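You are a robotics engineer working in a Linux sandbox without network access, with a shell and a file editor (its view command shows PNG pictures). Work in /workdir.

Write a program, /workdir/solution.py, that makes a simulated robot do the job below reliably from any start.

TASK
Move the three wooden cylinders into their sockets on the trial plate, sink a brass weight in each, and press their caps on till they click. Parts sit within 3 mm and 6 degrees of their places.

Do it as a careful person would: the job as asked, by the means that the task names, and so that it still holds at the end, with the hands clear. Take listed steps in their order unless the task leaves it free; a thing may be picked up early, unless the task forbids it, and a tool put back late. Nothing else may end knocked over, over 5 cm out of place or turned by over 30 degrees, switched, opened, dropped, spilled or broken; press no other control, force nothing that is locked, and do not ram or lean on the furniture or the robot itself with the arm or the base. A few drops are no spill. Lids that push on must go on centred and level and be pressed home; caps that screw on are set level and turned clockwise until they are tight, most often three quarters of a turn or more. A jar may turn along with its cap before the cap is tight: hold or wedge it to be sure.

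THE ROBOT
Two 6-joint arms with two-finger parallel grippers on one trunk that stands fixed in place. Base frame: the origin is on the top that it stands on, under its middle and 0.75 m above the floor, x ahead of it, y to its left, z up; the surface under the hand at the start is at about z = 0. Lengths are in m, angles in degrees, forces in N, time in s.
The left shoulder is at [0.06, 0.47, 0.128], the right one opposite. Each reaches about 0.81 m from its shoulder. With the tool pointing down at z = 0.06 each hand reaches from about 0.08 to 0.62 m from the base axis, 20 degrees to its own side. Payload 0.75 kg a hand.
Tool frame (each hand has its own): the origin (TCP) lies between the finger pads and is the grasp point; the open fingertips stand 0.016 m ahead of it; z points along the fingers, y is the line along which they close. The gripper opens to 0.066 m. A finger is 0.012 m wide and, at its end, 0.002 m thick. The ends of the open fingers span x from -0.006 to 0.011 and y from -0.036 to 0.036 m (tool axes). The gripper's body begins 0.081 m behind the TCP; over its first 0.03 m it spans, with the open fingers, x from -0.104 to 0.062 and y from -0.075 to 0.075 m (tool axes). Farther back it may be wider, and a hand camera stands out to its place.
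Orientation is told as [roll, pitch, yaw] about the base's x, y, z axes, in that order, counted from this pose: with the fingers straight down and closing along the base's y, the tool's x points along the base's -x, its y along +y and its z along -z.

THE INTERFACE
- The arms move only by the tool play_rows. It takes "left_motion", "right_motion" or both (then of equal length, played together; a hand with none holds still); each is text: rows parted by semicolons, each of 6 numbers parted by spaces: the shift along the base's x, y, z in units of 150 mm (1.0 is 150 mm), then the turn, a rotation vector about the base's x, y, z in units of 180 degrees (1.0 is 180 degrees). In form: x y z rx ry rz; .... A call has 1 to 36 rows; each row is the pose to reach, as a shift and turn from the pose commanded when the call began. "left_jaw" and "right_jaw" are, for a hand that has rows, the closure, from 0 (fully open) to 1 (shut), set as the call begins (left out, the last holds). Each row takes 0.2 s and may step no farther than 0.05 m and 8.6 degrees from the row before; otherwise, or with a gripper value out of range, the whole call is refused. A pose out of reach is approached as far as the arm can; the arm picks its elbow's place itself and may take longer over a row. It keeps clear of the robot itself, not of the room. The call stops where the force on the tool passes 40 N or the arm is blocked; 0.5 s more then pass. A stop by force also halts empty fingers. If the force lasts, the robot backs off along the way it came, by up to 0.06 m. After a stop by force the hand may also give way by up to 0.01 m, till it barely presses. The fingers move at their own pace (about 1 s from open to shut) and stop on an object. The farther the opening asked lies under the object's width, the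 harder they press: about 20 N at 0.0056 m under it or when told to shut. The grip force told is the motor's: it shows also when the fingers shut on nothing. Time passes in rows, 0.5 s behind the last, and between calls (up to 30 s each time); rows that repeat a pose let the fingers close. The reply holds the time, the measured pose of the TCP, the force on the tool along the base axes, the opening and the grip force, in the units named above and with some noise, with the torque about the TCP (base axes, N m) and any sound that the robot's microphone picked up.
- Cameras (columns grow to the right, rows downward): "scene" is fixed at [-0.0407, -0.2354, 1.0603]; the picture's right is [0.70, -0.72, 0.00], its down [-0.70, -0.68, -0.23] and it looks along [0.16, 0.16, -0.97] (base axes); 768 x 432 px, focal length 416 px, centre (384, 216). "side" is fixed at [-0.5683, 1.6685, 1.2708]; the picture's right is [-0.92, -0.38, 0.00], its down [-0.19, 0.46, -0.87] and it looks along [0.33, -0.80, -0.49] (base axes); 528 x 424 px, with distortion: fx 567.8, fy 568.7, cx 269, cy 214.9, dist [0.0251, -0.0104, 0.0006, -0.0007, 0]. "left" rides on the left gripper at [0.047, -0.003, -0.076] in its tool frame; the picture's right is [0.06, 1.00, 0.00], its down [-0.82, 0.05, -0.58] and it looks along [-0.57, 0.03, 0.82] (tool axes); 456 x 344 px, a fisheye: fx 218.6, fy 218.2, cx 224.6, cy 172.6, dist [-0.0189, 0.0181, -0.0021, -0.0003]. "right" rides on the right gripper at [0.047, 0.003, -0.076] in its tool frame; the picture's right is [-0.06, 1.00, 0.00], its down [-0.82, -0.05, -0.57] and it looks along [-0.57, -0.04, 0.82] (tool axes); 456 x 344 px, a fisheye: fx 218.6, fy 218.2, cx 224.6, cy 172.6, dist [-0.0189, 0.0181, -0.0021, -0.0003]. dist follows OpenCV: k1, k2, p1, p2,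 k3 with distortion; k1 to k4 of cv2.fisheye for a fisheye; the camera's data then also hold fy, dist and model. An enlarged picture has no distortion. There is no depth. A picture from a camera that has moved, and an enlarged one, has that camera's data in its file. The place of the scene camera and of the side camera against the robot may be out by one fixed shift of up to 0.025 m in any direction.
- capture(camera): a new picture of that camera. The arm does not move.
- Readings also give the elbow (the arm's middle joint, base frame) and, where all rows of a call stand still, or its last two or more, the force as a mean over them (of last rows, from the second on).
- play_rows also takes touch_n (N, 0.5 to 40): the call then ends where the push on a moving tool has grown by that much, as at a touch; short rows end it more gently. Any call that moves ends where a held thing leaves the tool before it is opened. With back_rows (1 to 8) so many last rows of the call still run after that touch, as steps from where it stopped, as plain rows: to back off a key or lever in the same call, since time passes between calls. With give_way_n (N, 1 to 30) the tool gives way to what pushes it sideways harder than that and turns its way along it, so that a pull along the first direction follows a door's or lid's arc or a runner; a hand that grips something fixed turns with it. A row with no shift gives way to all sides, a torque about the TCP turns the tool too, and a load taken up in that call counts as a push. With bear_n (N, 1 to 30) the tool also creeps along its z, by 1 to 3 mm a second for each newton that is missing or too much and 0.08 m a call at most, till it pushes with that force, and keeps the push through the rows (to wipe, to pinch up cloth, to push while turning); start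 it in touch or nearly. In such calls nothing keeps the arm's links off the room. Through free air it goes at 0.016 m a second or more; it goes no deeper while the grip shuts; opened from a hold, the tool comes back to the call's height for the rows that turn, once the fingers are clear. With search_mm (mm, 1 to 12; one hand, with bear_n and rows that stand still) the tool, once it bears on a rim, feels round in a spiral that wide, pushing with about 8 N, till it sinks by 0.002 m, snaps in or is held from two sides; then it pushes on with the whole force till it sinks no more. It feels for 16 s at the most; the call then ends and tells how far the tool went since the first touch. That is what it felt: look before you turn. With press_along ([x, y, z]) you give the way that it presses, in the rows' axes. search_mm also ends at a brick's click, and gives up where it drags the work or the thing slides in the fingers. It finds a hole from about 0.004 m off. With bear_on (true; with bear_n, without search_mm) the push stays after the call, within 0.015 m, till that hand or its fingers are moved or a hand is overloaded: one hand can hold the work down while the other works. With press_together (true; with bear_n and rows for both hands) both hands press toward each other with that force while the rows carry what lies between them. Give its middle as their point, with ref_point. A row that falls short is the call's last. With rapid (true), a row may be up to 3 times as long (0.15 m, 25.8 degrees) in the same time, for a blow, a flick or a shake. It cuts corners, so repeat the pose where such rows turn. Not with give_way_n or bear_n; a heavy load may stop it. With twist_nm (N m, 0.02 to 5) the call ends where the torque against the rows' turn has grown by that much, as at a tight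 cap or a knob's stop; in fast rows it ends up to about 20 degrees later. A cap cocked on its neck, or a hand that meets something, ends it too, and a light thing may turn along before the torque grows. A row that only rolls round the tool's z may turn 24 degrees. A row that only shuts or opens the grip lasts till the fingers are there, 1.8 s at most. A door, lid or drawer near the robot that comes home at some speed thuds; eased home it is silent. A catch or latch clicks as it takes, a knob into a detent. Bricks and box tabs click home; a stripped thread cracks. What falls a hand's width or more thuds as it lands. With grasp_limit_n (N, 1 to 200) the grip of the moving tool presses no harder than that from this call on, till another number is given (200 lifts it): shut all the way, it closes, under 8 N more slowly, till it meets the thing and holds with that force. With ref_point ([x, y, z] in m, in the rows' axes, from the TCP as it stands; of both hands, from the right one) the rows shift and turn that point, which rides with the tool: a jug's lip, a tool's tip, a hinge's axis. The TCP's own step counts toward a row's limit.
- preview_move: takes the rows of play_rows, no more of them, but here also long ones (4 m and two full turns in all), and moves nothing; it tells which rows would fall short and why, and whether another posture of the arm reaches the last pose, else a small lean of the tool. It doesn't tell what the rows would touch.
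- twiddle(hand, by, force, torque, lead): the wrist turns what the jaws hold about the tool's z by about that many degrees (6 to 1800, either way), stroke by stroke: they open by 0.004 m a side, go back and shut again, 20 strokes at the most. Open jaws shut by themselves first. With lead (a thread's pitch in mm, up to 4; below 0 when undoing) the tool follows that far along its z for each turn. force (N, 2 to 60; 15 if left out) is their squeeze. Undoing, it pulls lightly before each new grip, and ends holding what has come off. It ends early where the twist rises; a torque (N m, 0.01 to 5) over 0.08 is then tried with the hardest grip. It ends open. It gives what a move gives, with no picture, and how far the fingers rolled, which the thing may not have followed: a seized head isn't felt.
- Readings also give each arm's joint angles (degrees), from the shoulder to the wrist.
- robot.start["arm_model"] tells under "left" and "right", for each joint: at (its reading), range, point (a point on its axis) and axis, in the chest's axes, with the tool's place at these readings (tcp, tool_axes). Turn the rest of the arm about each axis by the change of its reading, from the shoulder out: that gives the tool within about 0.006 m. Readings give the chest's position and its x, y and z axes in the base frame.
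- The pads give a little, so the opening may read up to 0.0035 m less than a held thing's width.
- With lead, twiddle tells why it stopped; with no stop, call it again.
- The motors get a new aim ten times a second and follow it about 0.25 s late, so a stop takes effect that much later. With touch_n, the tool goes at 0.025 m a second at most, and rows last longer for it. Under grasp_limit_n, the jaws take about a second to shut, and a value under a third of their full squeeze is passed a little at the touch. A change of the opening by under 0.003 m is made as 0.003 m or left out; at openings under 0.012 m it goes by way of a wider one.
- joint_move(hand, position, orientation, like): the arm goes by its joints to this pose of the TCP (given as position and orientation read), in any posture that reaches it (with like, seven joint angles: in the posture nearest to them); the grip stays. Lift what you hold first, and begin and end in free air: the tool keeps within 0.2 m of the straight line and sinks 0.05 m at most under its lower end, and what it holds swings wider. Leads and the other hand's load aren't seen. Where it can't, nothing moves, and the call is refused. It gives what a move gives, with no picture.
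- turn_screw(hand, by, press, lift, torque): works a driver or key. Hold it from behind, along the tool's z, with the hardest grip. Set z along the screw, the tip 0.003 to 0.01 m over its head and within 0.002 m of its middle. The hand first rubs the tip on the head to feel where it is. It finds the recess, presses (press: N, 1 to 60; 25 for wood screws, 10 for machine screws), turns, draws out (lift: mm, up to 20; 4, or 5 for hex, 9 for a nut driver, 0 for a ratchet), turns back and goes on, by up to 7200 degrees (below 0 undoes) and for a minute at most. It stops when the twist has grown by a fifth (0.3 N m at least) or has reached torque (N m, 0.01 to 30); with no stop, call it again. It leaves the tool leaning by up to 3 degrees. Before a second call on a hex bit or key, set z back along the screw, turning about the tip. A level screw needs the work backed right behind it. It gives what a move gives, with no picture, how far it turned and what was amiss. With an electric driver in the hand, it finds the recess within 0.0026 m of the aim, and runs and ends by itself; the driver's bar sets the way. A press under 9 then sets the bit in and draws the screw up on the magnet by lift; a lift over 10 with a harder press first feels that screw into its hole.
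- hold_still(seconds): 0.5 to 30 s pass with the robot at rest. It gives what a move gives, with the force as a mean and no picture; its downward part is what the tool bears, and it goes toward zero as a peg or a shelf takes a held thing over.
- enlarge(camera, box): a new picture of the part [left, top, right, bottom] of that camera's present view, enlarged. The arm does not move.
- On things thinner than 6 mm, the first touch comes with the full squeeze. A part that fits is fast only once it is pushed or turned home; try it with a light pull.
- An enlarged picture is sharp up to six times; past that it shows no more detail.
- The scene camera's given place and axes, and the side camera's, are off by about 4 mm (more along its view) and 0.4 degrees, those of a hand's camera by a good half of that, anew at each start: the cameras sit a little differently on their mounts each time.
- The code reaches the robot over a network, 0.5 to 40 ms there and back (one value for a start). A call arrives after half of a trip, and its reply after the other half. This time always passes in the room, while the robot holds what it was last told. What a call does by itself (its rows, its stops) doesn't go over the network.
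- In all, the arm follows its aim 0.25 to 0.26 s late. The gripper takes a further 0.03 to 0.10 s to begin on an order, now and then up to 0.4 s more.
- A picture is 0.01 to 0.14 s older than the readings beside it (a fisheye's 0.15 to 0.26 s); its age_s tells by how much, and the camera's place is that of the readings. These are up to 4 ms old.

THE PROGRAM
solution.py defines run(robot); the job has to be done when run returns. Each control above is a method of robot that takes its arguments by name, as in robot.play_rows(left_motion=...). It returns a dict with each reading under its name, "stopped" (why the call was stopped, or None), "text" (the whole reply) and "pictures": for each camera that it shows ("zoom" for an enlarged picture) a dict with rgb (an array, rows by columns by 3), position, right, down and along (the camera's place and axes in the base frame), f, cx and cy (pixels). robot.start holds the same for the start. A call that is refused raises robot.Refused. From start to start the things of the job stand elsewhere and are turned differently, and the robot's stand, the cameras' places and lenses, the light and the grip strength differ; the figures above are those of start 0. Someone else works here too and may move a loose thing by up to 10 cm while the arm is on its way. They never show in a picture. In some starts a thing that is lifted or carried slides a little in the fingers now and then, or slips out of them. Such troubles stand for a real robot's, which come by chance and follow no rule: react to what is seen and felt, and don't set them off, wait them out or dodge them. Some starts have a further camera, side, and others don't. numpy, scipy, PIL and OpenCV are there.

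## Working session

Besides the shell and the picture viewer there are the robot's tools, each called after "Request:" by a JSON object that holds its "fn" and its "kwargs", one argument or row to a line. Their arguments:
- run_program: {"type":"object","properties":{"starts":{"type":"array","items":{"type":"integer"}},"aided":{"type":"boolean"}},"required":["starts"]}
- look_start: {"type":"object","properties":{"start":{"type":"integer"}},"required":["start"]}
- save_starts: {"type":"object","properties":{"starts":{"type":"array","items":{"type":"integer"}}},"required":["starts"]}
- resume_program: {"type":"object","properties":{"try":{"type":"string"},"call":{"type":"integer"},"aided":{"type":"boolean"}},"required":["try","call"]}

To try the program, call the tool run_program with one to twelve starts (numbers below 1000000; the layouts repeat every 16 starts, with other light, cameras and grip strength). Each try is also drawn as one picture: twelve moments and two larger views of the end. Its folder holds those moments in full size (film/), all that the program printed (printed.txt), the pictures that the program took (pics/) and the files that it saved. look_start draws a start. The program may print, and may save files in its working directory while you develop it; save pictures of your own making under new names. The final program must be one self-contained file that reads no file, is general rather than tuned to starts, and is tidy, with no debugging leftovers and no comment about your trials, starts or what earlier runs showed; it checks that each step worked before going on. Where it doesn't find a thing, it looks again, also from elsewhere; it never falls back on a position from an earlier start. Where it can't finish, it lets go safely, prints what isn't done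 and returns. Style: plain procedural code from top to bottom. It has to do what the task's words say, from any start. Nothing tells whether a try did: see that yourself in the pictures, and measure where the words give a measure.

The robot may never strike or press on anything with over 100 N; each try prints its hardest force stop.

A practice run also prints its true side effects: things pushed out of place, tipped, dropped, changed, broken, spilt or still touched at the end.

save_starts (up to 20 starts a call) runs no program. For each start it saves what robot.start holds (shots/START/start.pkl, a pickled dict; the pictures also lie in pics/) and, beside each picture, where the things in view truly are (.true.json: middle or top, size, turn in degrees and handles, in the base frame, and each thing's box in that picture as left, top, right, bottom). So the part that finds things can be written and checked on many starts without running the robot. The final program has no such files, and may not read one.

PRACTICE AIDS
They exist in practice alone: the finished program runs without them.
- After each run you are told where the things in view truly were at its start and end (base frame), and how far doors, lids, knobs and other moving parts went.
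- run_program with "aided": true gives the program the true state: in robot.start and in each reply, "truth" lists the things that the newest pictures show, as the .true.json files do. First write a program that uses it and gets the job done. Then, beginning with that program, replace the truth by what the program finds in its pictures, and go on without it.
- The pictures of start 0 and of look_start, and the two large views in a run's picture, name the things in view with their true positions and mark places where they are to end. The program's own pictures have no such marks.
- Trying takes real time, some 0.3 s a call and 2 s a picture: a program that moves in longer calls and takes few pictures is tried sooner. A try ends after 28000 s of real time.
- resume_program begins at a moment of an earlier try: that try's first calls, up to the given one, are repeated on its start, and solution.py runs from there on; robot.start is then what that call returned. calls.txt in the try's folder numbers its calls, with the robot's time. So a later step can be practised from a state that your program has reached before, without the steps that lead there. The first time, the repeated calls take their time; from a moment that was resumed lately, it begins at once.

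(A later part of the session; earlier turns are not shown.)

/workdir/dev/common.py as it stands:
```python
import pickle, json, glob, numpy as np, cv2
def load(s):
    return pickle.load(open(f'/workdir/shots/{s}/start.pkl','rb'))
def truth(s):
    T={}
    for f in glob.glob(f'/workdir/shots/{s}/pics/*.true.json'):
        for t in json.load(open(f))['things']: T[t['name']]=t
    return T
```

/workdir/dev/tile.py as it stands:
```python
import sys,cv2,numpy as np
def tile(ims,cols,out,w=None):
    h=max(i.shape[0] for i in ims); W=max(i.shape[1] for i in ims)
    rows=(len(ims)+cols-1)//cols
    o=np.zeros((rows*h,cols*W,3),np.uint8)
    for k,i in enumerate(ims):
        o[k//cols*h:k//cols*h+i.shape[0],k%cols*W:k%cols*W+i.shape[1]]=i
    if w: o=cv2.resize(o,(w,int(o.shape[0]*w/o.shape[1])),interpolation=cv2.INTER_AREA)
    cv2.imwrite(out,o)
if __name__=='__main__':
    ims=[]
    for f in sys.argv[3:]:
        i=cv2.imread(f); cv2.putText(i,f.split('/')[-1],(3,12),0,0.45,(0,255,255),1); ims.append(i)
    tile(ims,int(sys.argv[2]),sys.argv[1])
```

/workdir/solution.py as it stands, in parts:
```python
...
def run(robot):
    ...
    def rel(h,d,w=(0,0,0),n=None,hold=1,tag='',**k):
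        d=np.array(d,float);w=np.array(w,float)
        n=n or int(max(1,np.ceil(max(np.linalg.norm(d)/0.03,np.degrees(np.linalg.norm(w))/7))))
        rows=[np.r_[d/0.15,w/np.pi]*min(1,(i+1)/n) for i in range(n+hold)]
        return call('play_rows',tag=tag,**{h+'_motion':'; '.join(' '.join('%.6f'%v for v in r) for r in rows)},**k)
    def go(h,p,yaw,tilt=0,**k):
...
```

Request:
{"fn": "run_program", "kwargs": {
  "starts": [5],
  "aided": true
}}

```text
start 5: the program ran to its end; ended at 83 s after 88 calls; force stops 0; side effects: none; picture: runs/004_start5/film.png
truly, at the start (base frame, m): tall wooden cylinder middle [0.242, -0.398, 0.09], turned -1.0 degrees; large brass weight middle [0.265, 0.219, 0.026], turned 24.0 degrees; medium wooden cylinder middle [0.173, -0.024, 0.075], turned 127.0 degrees; medium brass weight middle [0.281, -0.266, 0.026], turned 167.0 degrees; short wooden cylinder middle [0.392, 0.113, 0.06], turned -100.0 degrees; small brass weight middle [0.31, -0.308, 0.026], turned 109.0 degrees; large cylinder cap middle [0.412, -0.35, 0.016], turned 165.0 degrees; medium cylinder cap middle [0.422, 0.024, 0.016], turned 109.0 degrees; small cylinder cap middle [0.451, -0.175, 0.016], turned 4.0 degrees; notebook middle [0.605, 0.43, 0.007], turned -84.0 degrees; oil can middle [0.645, 0.67, 0.093], turned -75.0 degrees; scrap tray middle [0.335, 0.83, 0.013], turned -90.0 degrees
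truly, at the end (base frame, m): tall wooden cylinder middle [0.242, -0.398, 0.09], turned -1.0 degrees; large brass weight middle [0.265, 0.219, 0.026], turned 24.0 degrees; medium wooden cylinder middle [0.173, -0.024, 0.075], turned 127.0 degrees; medium brass weight middle [0.281, -0.266, 0.026], turned 167.0 degrees; short wooden cylinder middle [0.392, 0.113, 0.06], turned -100.0 degrees; small brass weight middle [0.31, -0.308, 0.026], turned 109.0 degrees; large cylinder cap middle [0.412, -0.35, 0.016], turned 165.0 degrees; medium cylinder cap middle [0.422, 0.024, 0.016], turned 109.0 degrees; small cylinder cap middle [0.451, -0.175, 0.016], turned 4.0 degrees; leaflet middle [0.611, -0.053, 0.133], turned -89.0 degrees
[0.7, 0.9, -40.5] [59.8, 25.2, 0.0, 60.4, -0.3, 95.6, 19.3] [-3.4, 5.6, -4.9]
2 -1 [0.3005, 0.0582, 0.1977] [0.7, 0.9, -40.5] [59.9, 25.2, 0.0, 60.3, -0.3, 95.6, 19.3] [-2.9, 5.5, -4.1]
2 -1 [0.3006, 0.058, 0.1978] [0.6, 0.8, -40.5] [59.9, 25.2, 0.0, 60.3, -0.3, 95.5, 19.3] [-2.0, 1.9, -1.1]
2 -1 [0.301, 0.0572, 0.1976] [0.6, 0.6, -40.5] [59.9, 25.2, 0.0, 60.3, -0.3, 95.3, 19.3] [3.7, -4.4, 1.9]
2 -1 [0.3013, 0.0566, 0.1972] [0.5, 0.4, -40.5] [59.9, 25.2, 0.0, 60.5, -0.3, 95.0, 19.3] [4.0, -7.7, 3.2]
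2 -1 [0.3012, 0.0567, 0.1971] [0.5, 0.4, -40.5] [59.9, 25.2, 0.0, 60.5, -0.3, 95.0, 19.3] [3.8, -7.1, 3.4]
2 -1 [0.3016, 0.0561, 0.1964] [0.5, 0.3, -40.5] [59.9, 25.2, 0.0, 60.6, -0.3, 94.7, 19.3] [4.4, -8.1, 3.9]
2 -1 [0.3014, 0.0566, 0.194] [0.5, 0.4, -40.5] [59.9, 25.2, 0.0, 61.1, -0.3, 94.3, 19.3] [5.7, -9.1, 4.2]
2 -1 [0.3014, 0.0566, 0.1939] [0.5, 0.4, -40.5] [59.9, 25.2, 0.0, 61.2, -0.3, 94.3, 19.3] [3.5, -6.2, 4.0]
2 -1 [0.3016, 0.0563, 0.1935] [0.5, 0.3, -40.5] [59.9, 25.1, 0.0, 61.3, -0.3, 94.1, 19.3] [4.1, -8.2, 2.9]
2 -1 [0.3012, 0.0568, 0.1912] [0.5, 0.5, -40.5] [59.9, 25.1, 0.0, 61.7, -0.3, 93.8, 19.3] [4.6, -8.7, 4.3]
2 1 [0.3012, 0.0568, 0.1912] [0.5, 0.5, -40.5] [59.9, 25.1, 0.0, 61.7, -0.3, 93.8, 19.3] [3.8, -5.4, 2.4]
2 1 [0.3009, 0.0572, 0.1913] [0.6, 0.6, -40.5] [59.9, 25.1, 0.0, 61.7, -0.3, 94.0, 19.3] [0.2, 0.0, -1.8]
2 1 [0.3006, 0.0579, 0.1919] [0.6, 0.8, -40.5] [59.9, 25.1, 0.0, 61.6, -0.3, 94.3, 19.3] [0.1, -0.7, -1.2]
2 1 [0.3006, 0.0579, 0.192] [0.6, 0.8, -40.5] [59.9, 25.1, 0.0, 61.6, -0.3, 94.3, 19.3] [-0.6, 0.8, -1.8]
time: 83.0
left_position: [0.3006, 0.0576, 0.1925]
left_orientation: [0.6, 0.7, -40.5]
left_contact_force: [0.2, 0.2, -1.6]
left_mean force: [-0.47, 0.69, -1.89]
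left_ft_torque: [0.0, 0.01, -0.01]
left_opening: 0.066
left_grasp_force: 0.1
left_joint angles: [59.9, 25.1, 0.0, 61.5, -0.3, 94.3, 19.3]
left_elbow: [0.151, 0.3131, 0.374]
right_position: [0.2987, -0.4697, 0.3201]
right_orientation: [0.7, 0.2, -0.2]
right_contact_force: [-0.2, -0.2, -0.6]
right_mean force: [0.44, 0.35, 0.02]
right_ft_torque: [-0.03, 0.01, -0.03]
right_opening: 0.066
right_grasp_force: 0.0
right_joint angles: [-0.5, -20.0, 0.0, 92.7, 0.8, 107.6, -0.2]
right_elbow: [0.013, -0.47, 0.4301]
chest position: [-0.0001, 0.0001, 0.1282]
chest axes: [[1.0, 0.0, 0.0], [0.0, 1.0, 0.0], [0.0, 0.0, 1.0]]
left hand would fall short: row 1, 2 (row 1: the arm is stretched; short by 0.078 m and 0.0 degrees; no clear posture reaches the last pose from here)
```

```bash
cd /workdir; cat runs/004*/printed.txt; ls runs/004*/ runs/004*/pics | head -60 | tr '\n' ' '
```

```text
go right [0.3, -0.47, 0.32] 0 0 err [1.  1.  0.2] [ 0.6  0.2 -0.2] [7.0, 1.7, 6.2] None
time: 2.0
left_position: [0.3948, 0.4692, 0.2022]
left_orientation: [0.1, 1.0, -0.4]
left_contact_force: [1.2, 0.4, 1.2]
left_ft_torque: [0.06, 0.05, 0.03]
left_opening: 0.066
left_grasp_force: 0.0
left_joint angles: [0.2, -3.7, 0.0, 99.4, -0.1, 85.5, -0.3]
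left_elbow: [0.0999, 0.4702, 0.4308]
right_position: [0.301, -0.469, 0.3202]
right_orientation: [0.6, 0.2, -0.2]
right_contact_force: [7.0, 1.7, 6.2]
right_ft_torque: [-0.06, 0.09, -0.15]
right_opening: 0.066
right_grasp_force: 0.1
right_joint angles: [-0.3, -19.6, 0.0, 92.3, 0.7, 107.6, 0.1]
right_elbow: [0.016, -0.47, 0.431]
right joints allow a turn about the tool's z of: [170.0, -170.0]
chest position: [-0.0001, 0.0001, 0.1282]
chest axes: [[1.0, 0.0, 0.0], [0.0, 1.0, 0.0], [0.0, 0.0, 1.0]] ['stopped', 'text', 'time', 'left_position', 'left_orientation', 'left_contact_force', 'left_ft_torque', 'left_opening', 'left_grasp_force', 'left_joint angles', 'left_elbow', 'right_position', 'right_orientation', 'right_contact_force', 'right_ft_torque', 'right_opening', 'right_grasp_force', 'right_joint angles', 'right_elbow', "right joints allow a turn about the tool's z of", 'chest position', 'chest axes', 'truth', 'pictures'] []
go left [0.33, 0.4, 0.28] 0 0 err [ 2.5  0.8 -3.8] [ 0.4  1.  -0.1] [1.7, 0.9, -5.0] None
go left [0.28, 0.1, 0.24] 0 0 err [-1.9  0.8  1.7] [ 0.4 -1.3  0.2] [-4.9, 10.2, -6.8] None
go left [0.28, 0.1, 0.24] -30 0 err [-2.1 -1.7 -0.3] [0.2 0.4 0.1] [-6.6, 10.1, -4.9] None
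go left [0.28, 0.1, 0.24] -60 0 err [ 0.4 -1.9 -0.4] [-0.4  0.8 -0.2] [0.7, -1.4, 2.6] None
go left [0.28, 0.1, 0.24] -90 0 err [ 1.2 -1.1 -2.3] [-0.1  0.7 -0. ] [5.8, -8.6, 3.4] None
go left [0.28, 0.1, 0.24] -60 0 err [ 4.4  2.7 -2.2] [ 1.  -0.3 -0. ] [4.9, -6.5, 1.1] None
go left [0.28, 0.1, 0.24] -60 15 err [-0.2 -0.1  1.2] [-0.2 -0.3  0.1] [5.2, -8.9, 3.6] None
go left [0.25, 0.17, 0.24] -60 20 err [-4.1 -2.3  3.3] [-0.3  0.1 -0.2] [1.6, -7.1, 3.5] None
go left [0.25, 0.17, 0.24] -60 0 err [-1.9  4.4  1. ] [-0.2 -0.1  0.1] [-5.1, 5.6, -5.0] None
go left [0.2, 0.25, 0.3] -60 0 err [ 4.3 -3.8  4. ] [-0.4 -0.3  0.1] [4.0, -5.2, 2.9] None
go left [0.25, 0.17, 0.24] -60 -15 err [-2.2  5.2 -2.6] [0.3 0.2 0.1] [-4.4, 8.3, -5.1] None
go left [0.3, 0.06, 0.2] -40 0 err [ 0.4  1.1 -1.9] [ 0.7  0.1 -0.6] [-5.5, 11.7, -3.4] None
taken
3.20 times; it has an f, cx and cy of its own {'position': array([0.2629, 0.0879, 0.2747]), 'right': array([0.6043, 0.7967, 0.0092]), 'down': array([ 0.6524, -0.5015,  0.5683]), 'along': array([ 0.4574, -0.3374, -0.8228]), 'f': 699.7, 'cx': 213.2, 'cy': 645.1, 'age_s': 0.249}
0 1 [0.3012, 0.0597, 0.1979] [0.4, 0.4, -40.6] [59.7, 24.4, 0.0, 61.5, -0.3, 94.6, 19.0] [-6.2, 11.2, -4.8]
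0 1 [0.3016, 0.0591, 0.1983] [0.4, 0.3, -40.6] [59.7, 24.6, 0.0, 61.3, -0.3, 94.6, 19.0] [-6.6, 11.6, -5.1]
0 1 [0.3019, 0.0587, 0.1979] [0.4, 0.3, -40.6] [59.7, 24.7, 0.0, 61.1, -0.3, 94.6, 19.0] [-6.5, 11.6, -5.2]
0 1 [0.302, 0.0586, 0.198] [0.4, 0.3, -40.6] [59.7, 24.7, 0.0, 61.1, -0.3, 94.6, 19.0] [-7.6, 10.9, -4.5]
0 1 [0.3023, 0.058, 0.1978] [0.4, 0.3, -40.6] [59.7, 24.9, 0.0, 60.8, -0.3, 94.7, 19.0] [-6.7, 10.2, -4.0]
0 1 [0.3034, 0.0575, 0.1978] [0.4, 0.3, -40.6] [59.6, 25.2, 0.0, 60.4, -0.3, 94.9, 18.9] [-8.2, 10.9, -5.1]
0 -1 [0.3035, 0.0575, 0.1978] [0.4, 0.3, -40.6] [59.6, 25.2, 0.0, 60.4, -0.3, 94.9, 18.9] [-4.8, 7.6, -2.6]
0 -1 [0.3036, 0.0575, 0.1978] [0.4, 0.3, -40.6] [59.6, 25.2, 0.0, 60.4, -0.3, 94.9, 18.9] [-0.8, 0.0, 0.8]
0 -1 [0.3037, 0.0573, 0.1977] [0.4, 0.2, -40.6] [59.5, 25.2, 0.0, 60.4, -0.3, 94.8, 18.9] [1.6, -1.3, 2.3]
0 -1 [0.3038, 0.0571, 0.1976] [0.4, 0.2, -40.6] [59.5, 25.2, 0.0, 60.4, -0.3, 94.8, 18.9] [3.1, -3.5, 2.8]
0 -1 [0.3039, 0.0572, 0.197] [0.4, 0.2, -40.6] [59.6, 25.2, 0.0, 60.5, -0.3, 94.7, 18.9] [4.3, -6.2, 3.5]
0 -1 [0.3037, 0.0577, 0.1957] [0.4, 0.4, -40.5] [59.6, 25.2, 0.0, 60.8, -0.3, 94.6, 19.0] [5.7, -7.5, 3.6]
0 -1 [0.3027, 0.0571, 0.1952] [0.5, 0.4, -40.5] [59.7, 25.2, 0.0, 60.9, -0.3, 94.5, 19.1] [5.3, -8.0, 3.6]
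0 -1 [0.301, 0.0568, 0.1938] [0.5, 0.5, -40.5] [59.9, 25.1, 0.0, 61.2, -0.3, 94.4, 19.3] [6.9, -9.3, 3.6]
0 -1 [0.3009, 0.057, 0.1928] [0.5, 0.6, -40.5] [59.9, 25.1, 0.0, 61.4, -0.3, 94.2, 19.3] [6.8, -10.1, 3.6]
0 -1 [0.3, 0.0575, 0.1909] [0.6, 0.8, -40.5] [59.9, 25.1, 0.0, 61.8, -0.3, 94.1, 19.4] [8.4, -12.4, 3.9]
0 1 [0.2999, 0.0575, 0.1909] [0.6, 0.8, -40.5] [59.9, 25.1, 0.0, 61.9, -0.3, 94.1, 19.4] [7.2, -11.5, 3.0]
0 1 [0.2998, 0.0575, 0.1909] [0.6, 0.8, -40.5] [59.9, 25.1, 0.0, 61.9, -0.3, 94.1, 19.4] [5.5, -9.5, 2.2]
0 1 [0.2998, 0.0575, 0.191] [0.6, 0.8, -40.5] [60.0, 25.1, 0.0, 61.9, -0.3, 94.1, 19.4] [2.6, -2.1, -0.8]
0 1 [0.2994, 0.0584, 0.191] [0.7, 1.0, -40.5] [60.0, 25.0, 0.0, 61.8, -0.3, 94.4, 19.4] [-1.9, 3.8, -3.5]
1 1 [0.2995, 0.0583, 0.1913] [0.7, 1.0, -40.5] [60.0, 25.0, 0.0, 61.8, -0.3, 94.4, 19.4] [-2.5, 3.2, -2.9]
1 1 [0.2996, 0.0581, 0.1914] [0.7, 0.9, -40.5] [59.9, 25.0, 0.0, 61.8, -0.3, 94.3, 19.4] [3.3, -7.6, 1.6]
1 1 [0.2996, 0.0582, 0.1915] [0.7, 0.9, -40.5] [59.9, 25.0, 0.0, 61.8, -0.3, 94.3, 19.3] [5.2, -8.0, 2.4]
1 1 [0.2995, 0.0586, 0.1905] [0.7, 0.9, -40.6] [59.9, 24.9, 0.0, 62.1, -0.3, 94.1, 19.3] [7.4, -14.5, 3.1]
1 1 [0.2996, 0.0595, 0.191] [0.7, 0.9, -40.6] [59.8, 24.7, 0.0, 62.4, -0.3, 94.0, 19.2] [7.0, -13.9, 3.2]
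1 1 [0.2992, 0.0609, 0.1903] [0.7, 0.9, -40.6] [59.8, 24.4, 0.0, 63.1, -0.3, 93.7, 19.2] [5.5, -12.4, 2.6]
1 -1 [0.2992, 0.061, 0.1904] [0.7, 0.9, -40.6] [59.8, 24.3, 0.0, 63.1, -0.3, 93.7, 19.2] [1.4, -4.9, -1.7]
1 -1 [0.2987, 0.0616, 0.1909] [0.7, 1.1, -40.6] [59.8, 24.3, 0.0, 63.0, -0.3, 93.9, 19.2] [-2.7, 4.5, -5.8]
1 -1 [0.2988, 0.0616, 0.1912] [0.7, 1.0, -40.6] [59.8, 24.3, 0.0, 63.0, -0.3, 93.9, 19.2] [-2.5, 4.3, -5.0]
1 -1 [0.2993, 0.0607, 0.1931] [0.6, 0.8, -40.6] [59.8, 24.3, 0.0, 62.6, -0.3, 94.0, 19.2] [-4.7, 7.4, -5.2]
1 -1 [0.2995, 0.0602, 0.1952] [0.5, 0.6, -40.6] [59.8, 24.3, 0.0, 62.2, -0.3, 94.2, 19.2] [-4.9, 9.4, -4.4]
1 -1 [0.3001, 0.0593, 0.1977] [0.4, 0.3, -40.6] [59.8, 24.3, 0.0, 61.7, -0.3, 94.4, 19.2] [-6.0, 11.4, -5.2]
1 -1 [0.3007, 0.0585, 0.198] [0.4, 0.3, -40.6] [59.8, 24.6, 0.0, 61.3, -0.3, 94.5, 19.2] [-6.6, 11.2, -5.9]
1 -1 [0.3008, 0.0584, 0.1981] [0.4, 0.2, -40.6] [59.8, 24.6, 0.0, 61.2, -0.3, 94.6, 19.2] [-6.0, 11.7, -5.2]
1 -1 [0.3011, 0.0576, 0.1983] [0.4, 0.2, -40.6] [59.8, 24.8, 0.0, 60.9, -0.3, 94.7, 19.2] [-5.6, 11.6, -5.6]
1 -1 [0.3019, 0.0562, 0.1978] [0.5, 0.3, -40.5] [59.8, 25.3, 0.0, 60.2, -0.3, 95.0, 19.3] [-5.5, 12.5, -4.9]
1 1 [0.302, 0.0558, 0.1978] [0.4, 0.2, -40.5] [59.8, 25.3, 0.0, 60.2, -0.3, 94.9, 19.3] [1.3, -1.1, 2.0]
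1 1 [0.302, 0.0557, 0.1977] [0.4, 0.2, -40.5] [59.8, 25.3, 0.0, 60.2, -0.3, 94.9, 19.3] [2.3, -3.4, 2.0]
1 1 [0.3017, 0.056, 0.196] [0.5, 0.3, -40.5] [59.8, 25.3, 0.0, 60.6, -0.3, 94.6, 19.3] [4.3, -7.8, 3.5]
1 1 [0.3016, 0.0562, 0.1955] [0.5, 0.4, -40.5] [59.8, 25.3, 0.0, 60.7, -0.3, 94.6, 19.3] [5.6, -8.8, 4.1]
2 1 [0.3015, 0.0563, 0.1955] [0.5, 0.4, -40.5] [59.8, 25.2, 0.0, 60.7, -0.3, 94.6, 19.3] [5.5, -8.5, 2.8]
2 1 [0.3014, 0.0565, 0.1955] [0.5, 0.5, -40.5] [59.8, 25.2, 0.0, 60.7, -0.3, 94.7, 19.3] [3.7, -5.3, 1.3]
2 1 [0.3012, 0.057, 0.1955] [0.6, 0.6, -40.5] [59.8, 25.2, 0.0, 60.7, -0.3, 94.9, 19.3] [2.0, -3.5, -0.4]
2 1 [0.3005, 0.0578, 0.1956] [0.7, 0.9, -40.5] [59.8, 25.2, 0.0, 60.7, -0.3, 95.2, 19.3] [-0.2, 2.3, -3.6]
2 1 [0.3005, 0.0584, 0.1962] [0.7, 1.0, -40.5] [59.8, 25.2, 0.0, 60.6, -0.3, 95.4, 19.3] [-2.3, 5.1, -4.4]
2 1 [0.3005, 0.0582, 0.1975] [0.7, 0.9, -40.5] [59.8, 25.2, 0.0, 60.4, -0.3, 95.6, 19.3] [-3.4, 5.6, -4.9]
2 -1 [0.3005, 0.0582, 0.1977] [0.7, 0.9, -40.5] [59.9, 25.2, 0.0, 60.3, -0.3, 95.6, 19.3] [-2.9, 5.5, -4.1]
2 -1 [0.3006, 0.058, 0.1978] [0.6, 0.8, -40.5] [59.9, 25.2, 0.0, 60.3, -0.3, 95.5, 19.3] [-2.0, 1.9, -1.1]
2 -1 [0.301, 0.0572, 0.1976] [0.6, 0.6, -40.5] [59.9, 25.2, 0.0, 60.3, -0.3, 95.3, 19.3] [3.7, -4.4, 1.9]
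2 -1 [0.3013, 0.0566, 0.1972] [0.5, 0.4, -40.5] [59.9, 25.2, 0.0, 60.5, -0.3, 95.0, 19.3] [4.0, -7.7, 3.2]
2 -1 [0.3012, 0.0567, 0.1971] [0.5, 0.4, -40.5] [59.9, 25.2, 0.0, 60.5, -0.3, 95.0, 19.3] [3.8, -7.1, 3.4]
2 -1 [0.3016, 0.0561, 0.1964] [0.5, 0.3, -40.5] [59.9, 25.2, 0.0, 60.6, -0.3, 94.7, 19.3] [4.4, -8.1, 3.9]
2 -1 [0.3014, 0.0566, 0.194] [0.5, 0.4, -40.5] [59.9, 25.2, 0.0, 61.1, -0.3, 94.3, 19.3] [5.7, -9.1, 4.2]
2 -1 [0.3014, 0.0566, 0.1939] [0.5, 0.4, -40.5] [59.9, 25.2, 0.0, 61.2, -0.3, 94.3, 19.3] [3.5, -6.2, 4.0]
2 -1 [0.3016, 0.0563, 0.1935] [0.5, 0.3, -40.5] [59.9, 25.1, 0.0, 61.3, -0.3, 94.1, 19.3] [4.1, -8.2, 2.9]
2 -1 [0.3012, 0.0568, 0.1912] [0.5, 0.5, -40.5] [59.9, 25.1, 0.0, 61.7, -0.3, 93.8, 19.3] [4.6, -8.7, 4.3]
2 1 [0.3012, 0.0568, 0.1912] [0.5, 0.5, -40.5] [59.9, 25.1, 0.0, 61.7, -0.3, 93.8, 19.3] [3.8, -5.4, 2.4]
2 1 [0.3009, 0.0572, 0.1913] [0.6, 0.6, -40.5] [59.9, 25.1, 0.0, 61.7, -0.3, 94.0, 19.3] [0.2, 0.0, -1.8]
2 1 [0.3006, 0.0579, 0.1919] [0.6, 0.8, -40.5] [59.9, 25.1, 0.0, 61.6, -0.3, 94.3, 19.3] [0.1, -0.7, -1.2]
2 1 [0.3006, 0.0579, 0.192] [0.6, 0.8, -40.5] [59.9, 25.1, 0.0, 61.6, -0.3, 94.3, 19.3] [-0.6, 0.8, -1.8]
time: 83.0
left_position: [0.3006, 0.0576, 0.1925]
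left_orientation: [0.6, 0.7, -40.5]
left_contact_force: [0.2, 0.2, -1.6]
left_mean force: [-0.47, 0.69, -1.89]
left_ft_torque: [0.0, 0.01, -0.01]
left_opening: 0.066
left_grasp_force: 0.1
left_joint angles: [59.9, 25.1, 0.0, 61.5, -0.3, 94.3, 19.3]
left_elbow: [0.151, 0.3131, 0.374]
right_position: [0.2987, -0.4697, 0.3201]
right_orientation: [0.7, 0.2, -0.2]
right_contact_force: [-0.2, -0.2, -0.6]
right_mean force: [0.44, 0.35, 0.02]
right_ft_torque: [-0.03, 0.01, -0.03]
right_opening: 0.066
right_grasp_force: 0.0
right_joint angles: [-0.5, -20.0, 0.0, 92.7, 0.8, 107.6, -0.2]
right_elbow: [0.013, -0.47, 0.4301]
chest position: [-0.0001, 0.0001, 0.1282]
chest axes: [[1.0, 0.0, 0.0], [0.0, 1.0, 0.0], [0.0, 0.0, 1.0]]
left hand would fall short: row 1, 2 (row 1: the arm is stretched; short by 0.078 m and 0.0 degrees; no clear posture reaches the last pose from here)
runs/004_start5/: calls.txt film film.png log.pkl pics printed.txt solution.py  runs/004_start5/pics: 000_left.json 000_left.png 000_right.json 000_right.png 000_scene.json 000_scene.png 000_side.json 000_side.png 005_left.json 005_left.png 007_left.json 007_left.png 009_left.json 009_left.png 012_left.json 012_left.png 014_left.json 014_left.png 016_left.json 016_left.png 018_left.json 018_left.png 021_left.json 021_left.png 023_left.json 023_left.png 025_left.json 025_left.png 027_left.json 027_left.png 028_zoom.json 028_zoom.png 030_zoom.json 030_zoom.png 
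```

```bash
cd /workdir; P=runs/004_start5/pics; python3 dev/tile.py tmp/a.png 4 $(ls $P/0[0-9][0-9]_left.png | tail -10) $P/*zoom.png
```

```text
(no output)
```

View /workdir/tmp/a.png

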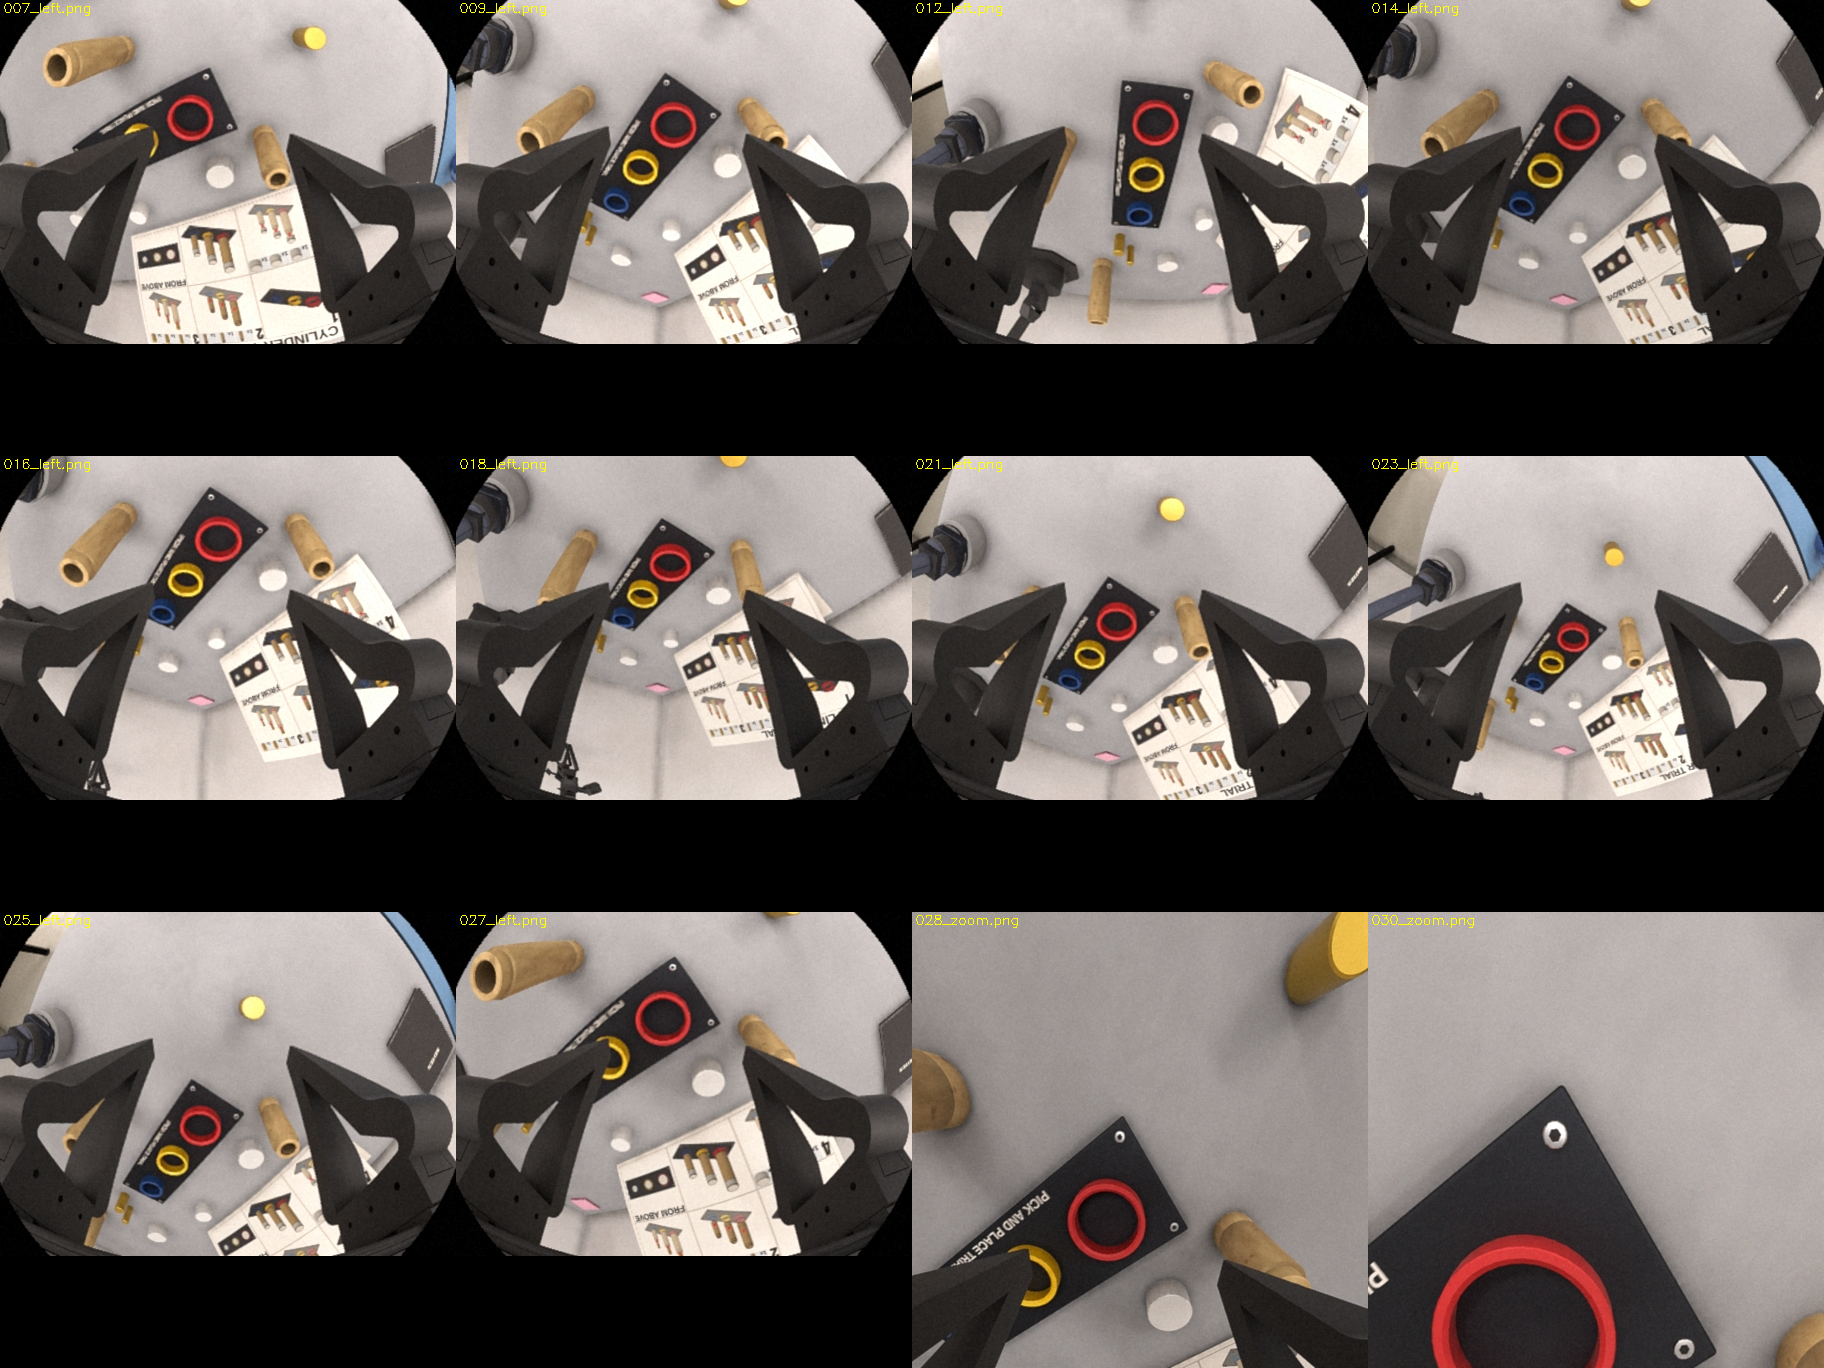

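```bash
cd /workdir; cat > dev/base0.py <<'E'
import numpy as np, pickle, time, cv2
from scipy.spatial.transform import Rotation as Ro
R0=np.diag([-1.,1,-1])
SH={'left':np.array([0.06,0.47,0.128]),'right':np.array([0.06,-0.47,0.128])}
UP=np.hypot(0.05955,0.3); UA=np.arctan2(0.05955,0.3); FO=0.3; HA=0.1997
def rot(axis,a):
    v=np.zeros(3); v['xyz'.index(axis)]=a
    return Ro.from_rotvec(v).as_matrix()
def fk(h,q):
    A=rot('z',q[0]); e=SH[h]+A@rot('y',q[1])@[0,0,UP]; B=A@rot('y',q[1]+q[2]); w=e+B@[0,0,FO]
    R=B@rot('z',q[3])@rot('y',q[4])@rot('z',q[5])
    return w+R[:,2]*HA,R
def ik(h,p,R):
    w=p-R[:,2]*HA-SH[h]; d=np.linalg.norm(w)
    if d>UP+FO-1e-4: return None
    q0=np.arctan2(w[1],w[0])
    q1=np.arctan2(np.hypot(w[0],w[1]),w[2])-np.arccos((UP**2+d*d-FO**2)/(2*UP*d))
    q2=np.pi-np.arccos((UP**2+FO**2-d*d)/(2*UP*FO))
    M=(rot('z',q0)@rot('y',q1+q2)).T@R
    return np.array([q0,q1,q2,np.arctan2(M[1,2],M[0,2]),np.arccos(M[2,2]),np.arctan2(M[2,1],-M[2,0])])
def rpose(S,h): return np.array(S[h+'_position']),Ro.from_euler('xyz',S[h+'_orientation'],degrees=True).as_matrix()@R0
def ori(yaw,tilt=0): return Ro.from_euler('yz',[-tilt,yaw],degrees=True).as_matrix()@R0
def proj0(pic,P):
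    c=(np.atleast_2d(P)-pic['position'])@np.array([pic['right'],pic['down'],pic['along']]).T
    if pic.get('model')=='fisheye':
        r=np.hypot(c[:,0],c[:,1]);t=np.arctan2(r,c[:,2]);k=pic['dist']
        xy=c[:,:2]*(t*(1+k[0]*t**2+k[1]*t**4+k[2]*t**6+k[3]*t**8)/r)[:,None]
    else: xy=c[:,:2]/c[:,2:]
    return xy*[pic['f'],pic.get('fy',pic['f'])]+[pic['cx'],pic['cy']]
LOG=[];S={};CMD={};G={}
def init(robot):
    G['robot']=robot; S.update(robot.start); LOG.append(('start',{},robot.start))
    for h in SH: CMD[h]=rpose(S,h)
def call(name,tag='',**k):
    r=getattr(G['robot'],name)(**k); k['tag']=tag; k['cmd']=dict(CMD)
    LOG.append((name,k,r))
    if 'left_position' in r: S.update(r)
    return r
def play(h,poses,tag='',**k):
    p0,Ra=CMD[h]
    rows=[np.r_[(p-p0)/0.15,Ro.from_matrix(R@Ra.T).as_rotvec()/np.pi] for p,R in poses]
    CMD[h]=poses[-1]
    if 'jaw' in k: k[h+'_jaw']=k.pop('jaw')
    return call('play_rows',tag=tag,**{h+'_motion':'; '.join(' '.join('%.6f'%v for v in r) for r in rows)},**k)
def go(h,p,R,hold=1,step=0.03,**k):
    p=np.array(p,float);p0,Ra=CMD[h]; w=Ro.from_matrix(R@Ra.T).as_rotvec()
    n=int(max(1,np.ceil(max(np.linalg.norm(p-p0)/step,np.degrees(np.linalg.norm(w))/7))))
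    return play(h,[(p0+(p-p0)*t,Ro.from_rotvec(w*t).as_matrix()@Ra) for t in np.minimum(1,np.arange(1,n+hold+1)/n)],**k)
def zoomat(cam,P,k=6,tag='',pic=None):
    pic=pic or G['robot'].start['pictures'][cam]; H,W=pic['rgb'].shape[:2]; u,v=proj0(pic,P)[0]
    if not(0<u<W and 0<v<H): return
    w,hh=W/k,H/k; l=np.clip(u-w/2,0,W-w); t=np.clip(v-hh/2,0,H-hh)
    return call('enlarge',tag=tag,camera=cam,box=[int(l),int(t),int(l+w),int(t+hh)])
def park():
    for h in SH:
        p,R=CMD[h]; go(h,[p[0]-0.02,p[1]+0.1*(SH[h][1]-p[1]),max(p[2],0.26)],R)
        go(h,[0.28,SH[h][1]*1.08,0.32],R0)
def save(): pickle.dump(LOG,open('log.pkl','wb'))
E
cat dev/base0.py - > solution.py <<'E'
def run(robot):
    init(robot); park()
    r=call('capture',camera='scene'); T={t['name']:t for t in robot.start['truth']+r['truth']}
    for cam in ('scene','side'):
        if cam not in robot.start['pictures']: continue
        for n,t in T.items():
            if 'cyl' in n or 'brass' in n: zoomat(cam,t['centre'],tag=n,k=6 if 'wood' not in n else 4)
        x=T['leaflet']['centre'][0]-0.29 if 'leaflet' in T else 0.31
        for y in (0.07,-0.03,-0.13): zoomat(cam,[x,y,0.01],tag='plate',k=5)
    save()
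E
```

```text
(no output)
```

Request:
{"fn": "run_program", "kwargs": {
  "starts": [5,2],
  "aided": true
}}

```text
start 5: the program ran to its end; ended at 7 s after 29 calls; force stops 0; side effects: none; picture: runs/005_start5/film.png
truly, at the start (base frame, m): tall wooden cylinder middle [0.242, -0.398, 0.09], turned -1.0 degrees; large brass weight middle [0.265, 0.219, 0.026], turned 24.0 degrees; medium wooden cylinder middle [0.173, -0.024, 0.075], turned 127.0 degrees; medium brass weight middle [0.281, -0.266, 0.026], turned 167.0 degrees; short wooden cylinder middle [0.392, 0.113, 0.06], turned -100.0 degrees; small brass weight middle [0.31, -0.308, 0.026], turned 109.0 degrees; large cylinder cap middle [0.412, -0.35, 0.016], turned 165.0 degrees; medium cylinder cap middle [0.422, 0.024, 0.016], turned 109.0 degrees; small cylinder cap middle [0.451, -0.175, 0.016], turned 4.0 degrees; notebook middle [0.605, 0.43, 0.007], turned -84.0 degrees; oil can middle [0.645, 0.67, 0.093], turned -75.0 degrees; scrap tray middle [0.335, 0.83, 0.013], turned -90.0 degrees
truly, at the end (base frame, m): tall wooden cylinder middle [0.242, -0.398, 0.09], turned -1.0 degrees; large brass weight middle [0.265, 0.219, 0.026], turned 24.0 degrees; medium wooden cylinder middle [0.173, -0.024, 0.075], turned 127.0 degrees; medium brass weight middle [0.281, -0.266, 0.026], turned 167.0 degrees; short wooden cylinder middle [0.392, 0.113, 0.06], turned -100.0 degrees; small brass weight middle [0.31, -0.308, 0.026], turned 109.0 degrees; large cylinder cap middle [0.412, -0.35, 0.016], turned 165.0 degrees; medium cylinder cap middle [0.422, 0.024, 0.016], turned 109.0 degrees; small cylinder cap middle [0.451, -0.175, 0.016], turned 4.0 degrees

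start 2: the program ran to its end; ended at 9 s after 29 calls; force stops 0; side effects: none; picture: runs/005_start2/film.png
truly, at the start (base frame, m): tall wooden cylinder middle [0.189, -0.136, 0.09], turned 24.0 degrees; large brass weight middle [0.405, 0.346, 0.026], turned -65.0 degrees; medium wooden cylinder middle [0.05, 0.189, 0.075], turned 143.0 degrees; medium brass weight middle [0.01, -0.325, 0.026], turned 33.0 degrees; short wooden cylinder middle [0.163, 0.298, 0.06], turned -142.0 degrees; small brass weight middle [0.326, -0.365, 0.026], turned -106.0 degrees; large cylinder cap middle [0.132, -0.003, 0.016], turned -21.0 degrees; medium cylinder cap middle [0.314, 0.271, 0.016], turned -92.0 degrees; small cylinder cap middle [0.322, -0.239, 0.016], turned -178.0 degrees; leaflet middle [0.486, -0.014, 0.133], turned -96.0 degrees
truly, at the end (base frame, m): tall wooden cylinder middle [0.189, -0.136, 0.09], turned 24.0 degrees; large brass weight middle [0.405, 0.346, 0.026], turned -65.0 degrees; medium wooden cylinder middle [0.05, 0.189, 0.075], turned 143.0 degrees; medium brass weight middle [0.01, -0.325, 0.026], turned 33.0 degrees; short wooden cylinder middle [0.163, 0.298, 0.06], turned -142.0 degrees; small brass weight middle [0.326, -0.365, 0.026], turned -106.0 degrees; large cylinder cap middle [0.132, -0.003, 0.016], turned -21.0 degrees; medium cylinder cap middle [0.314, 0.271, 0.016], turned -92.0 degrees; small cylinder cap middle [0.322, -0.239, 0.016], turned -178.0 degrees; notebook middle [0.555, 0.53, 0.007], turned -84.0 degrees; sticky notes middle [0.595, -0.47, 0.005], turned -102.0 degrees
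```

```bash
cd /workdir; cd dev; python3 -c "
from common import *
from tile import tile
for s in range(16): print(s,load(s)['pictures']['side']['position'],load(s)['pictures']['side']['f'])
tile([load(s)['pictures']['side']['rgb'][:,:,::-1] for s in range(16)],4,'../tmp/a.png',1600)
"
```

```text
0 [-0.5683  1.6685  1.2708] 567.8
1 [-0.4444  0.5573  0.4084] 452.8
2 [-0.6124  1.324   0.8547] 567.8
3 [-0.1977  0.7396  0.6702] 402.3
4 [-0.3488  0.868   1.3789] 567.8
5 [-0.3523  0.5852  0.6443] 567.8
6 [-0.369   0.7517  1.5635] 567.8
7 [-0.1037  1.0089  0.8153] 567.8
8 [-0.5225  0.7226  0.8509] 567.8
9 [-0.4096  0.5165  0.4029] 443.4
10 [0.4827 1.0713 0.7994] 567.8
11 [-0.1857  0.9416  1.3603] 567.8
12 [-0.382   0.8849  0.7978] 567.8
13 [-0.4724  0.7231  0.8395] 567.8
14 [-0.3888  0.5082  1.0788] 567.8
15 [-0.5368  1.1196  1.3013] 567.8
```

View /workdir/tmp/a.png

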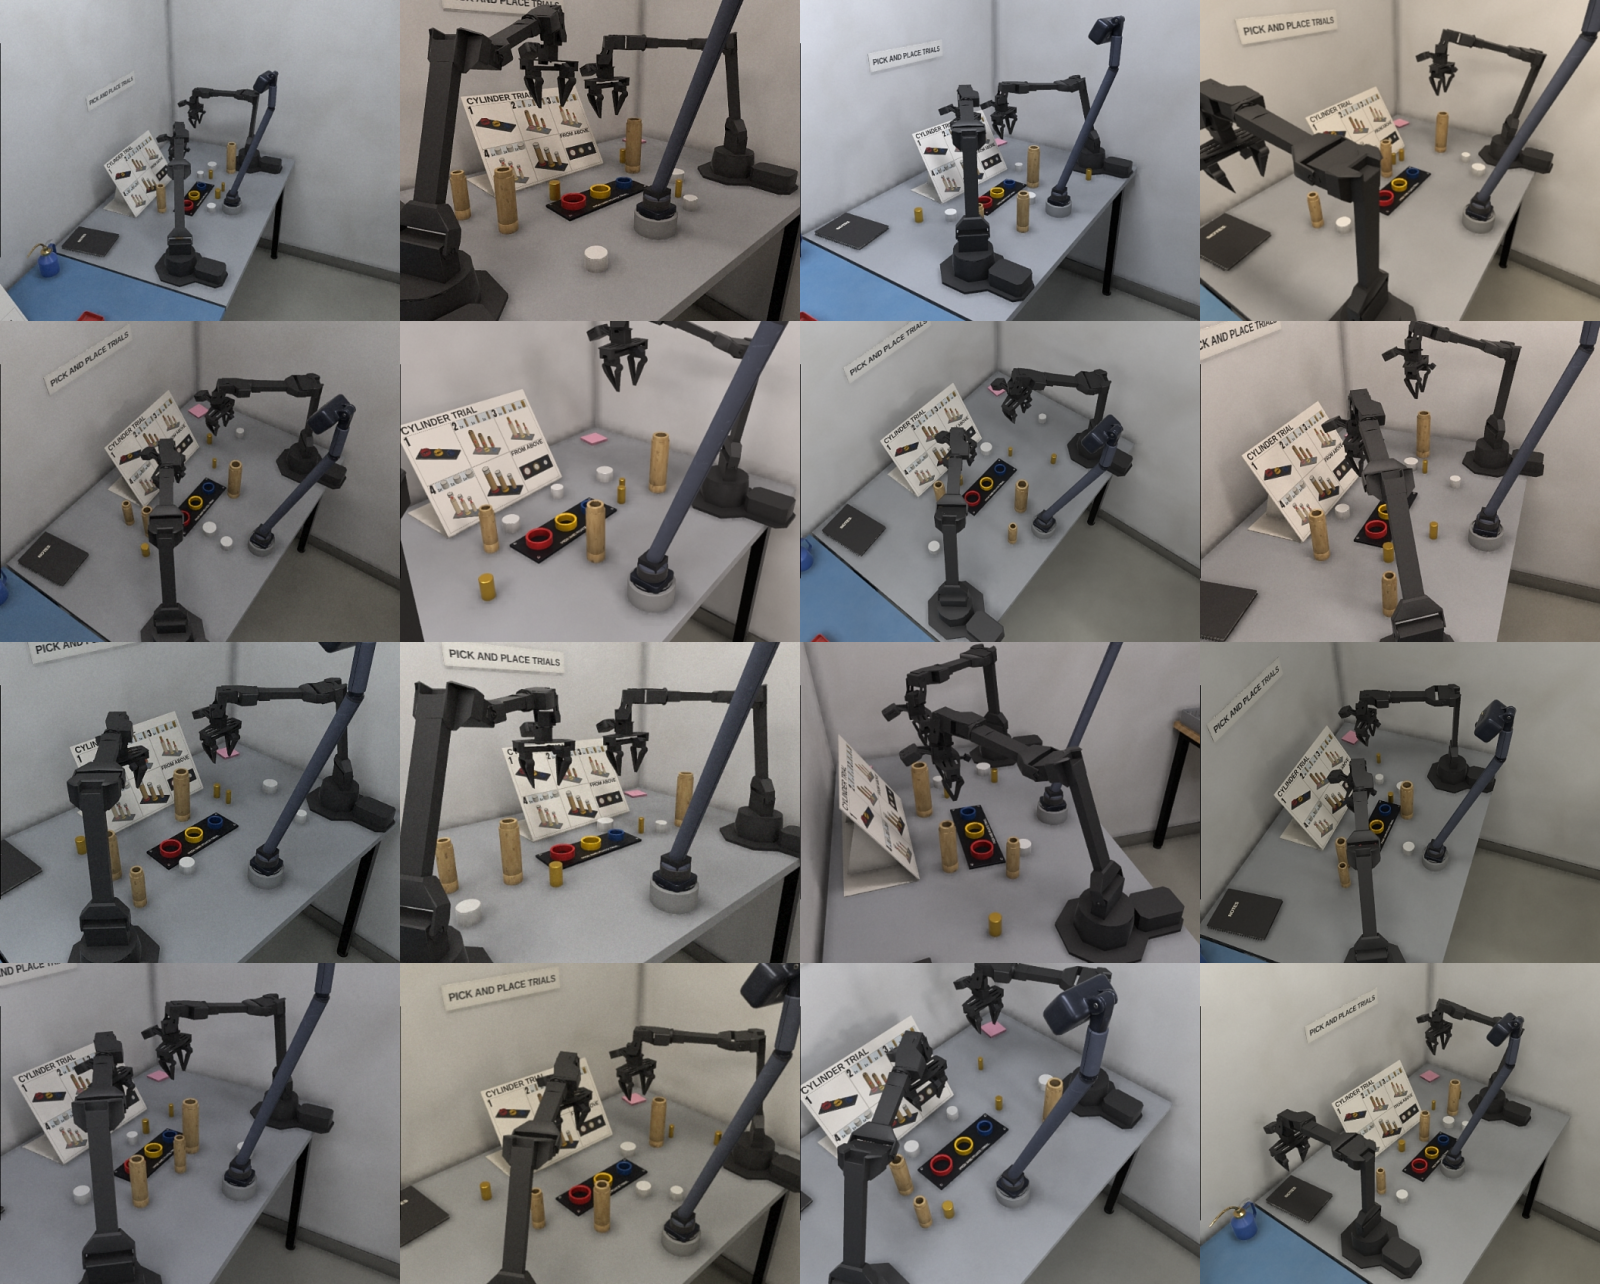

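```bash
cd /workdir/dev; python3 -c "
from common import *
from base0 import proj0
from tile import tile
L=pickle.load(open('../runs/005_start5/log.pkl','rb'));T=truth(5)
ims=[]
for n,k,r in L:
    if n=='enlarge' and k['camera']=='side':
        p=r['pictures']['zoom']; 
        if k['tag'] in('short wooden cylinder','medium wooden cylinder','plate'): ims.append(p['rgb'][:,:,::-1])
        if k['tag'] in('large brass weight',):
            u,v=proj0(p,T[k['tag']]['centre'])[0].astype(int); ims.append(cv2.resize(p['rgb'][v-141:v+141,u-176:u+176,::-1],None,fx=1.5,fy=1.5,interpolation=cv2.INTER_CUBIC))
tile(ims,3,'../tmp/a.png')
"
```

```text
(no output)
```

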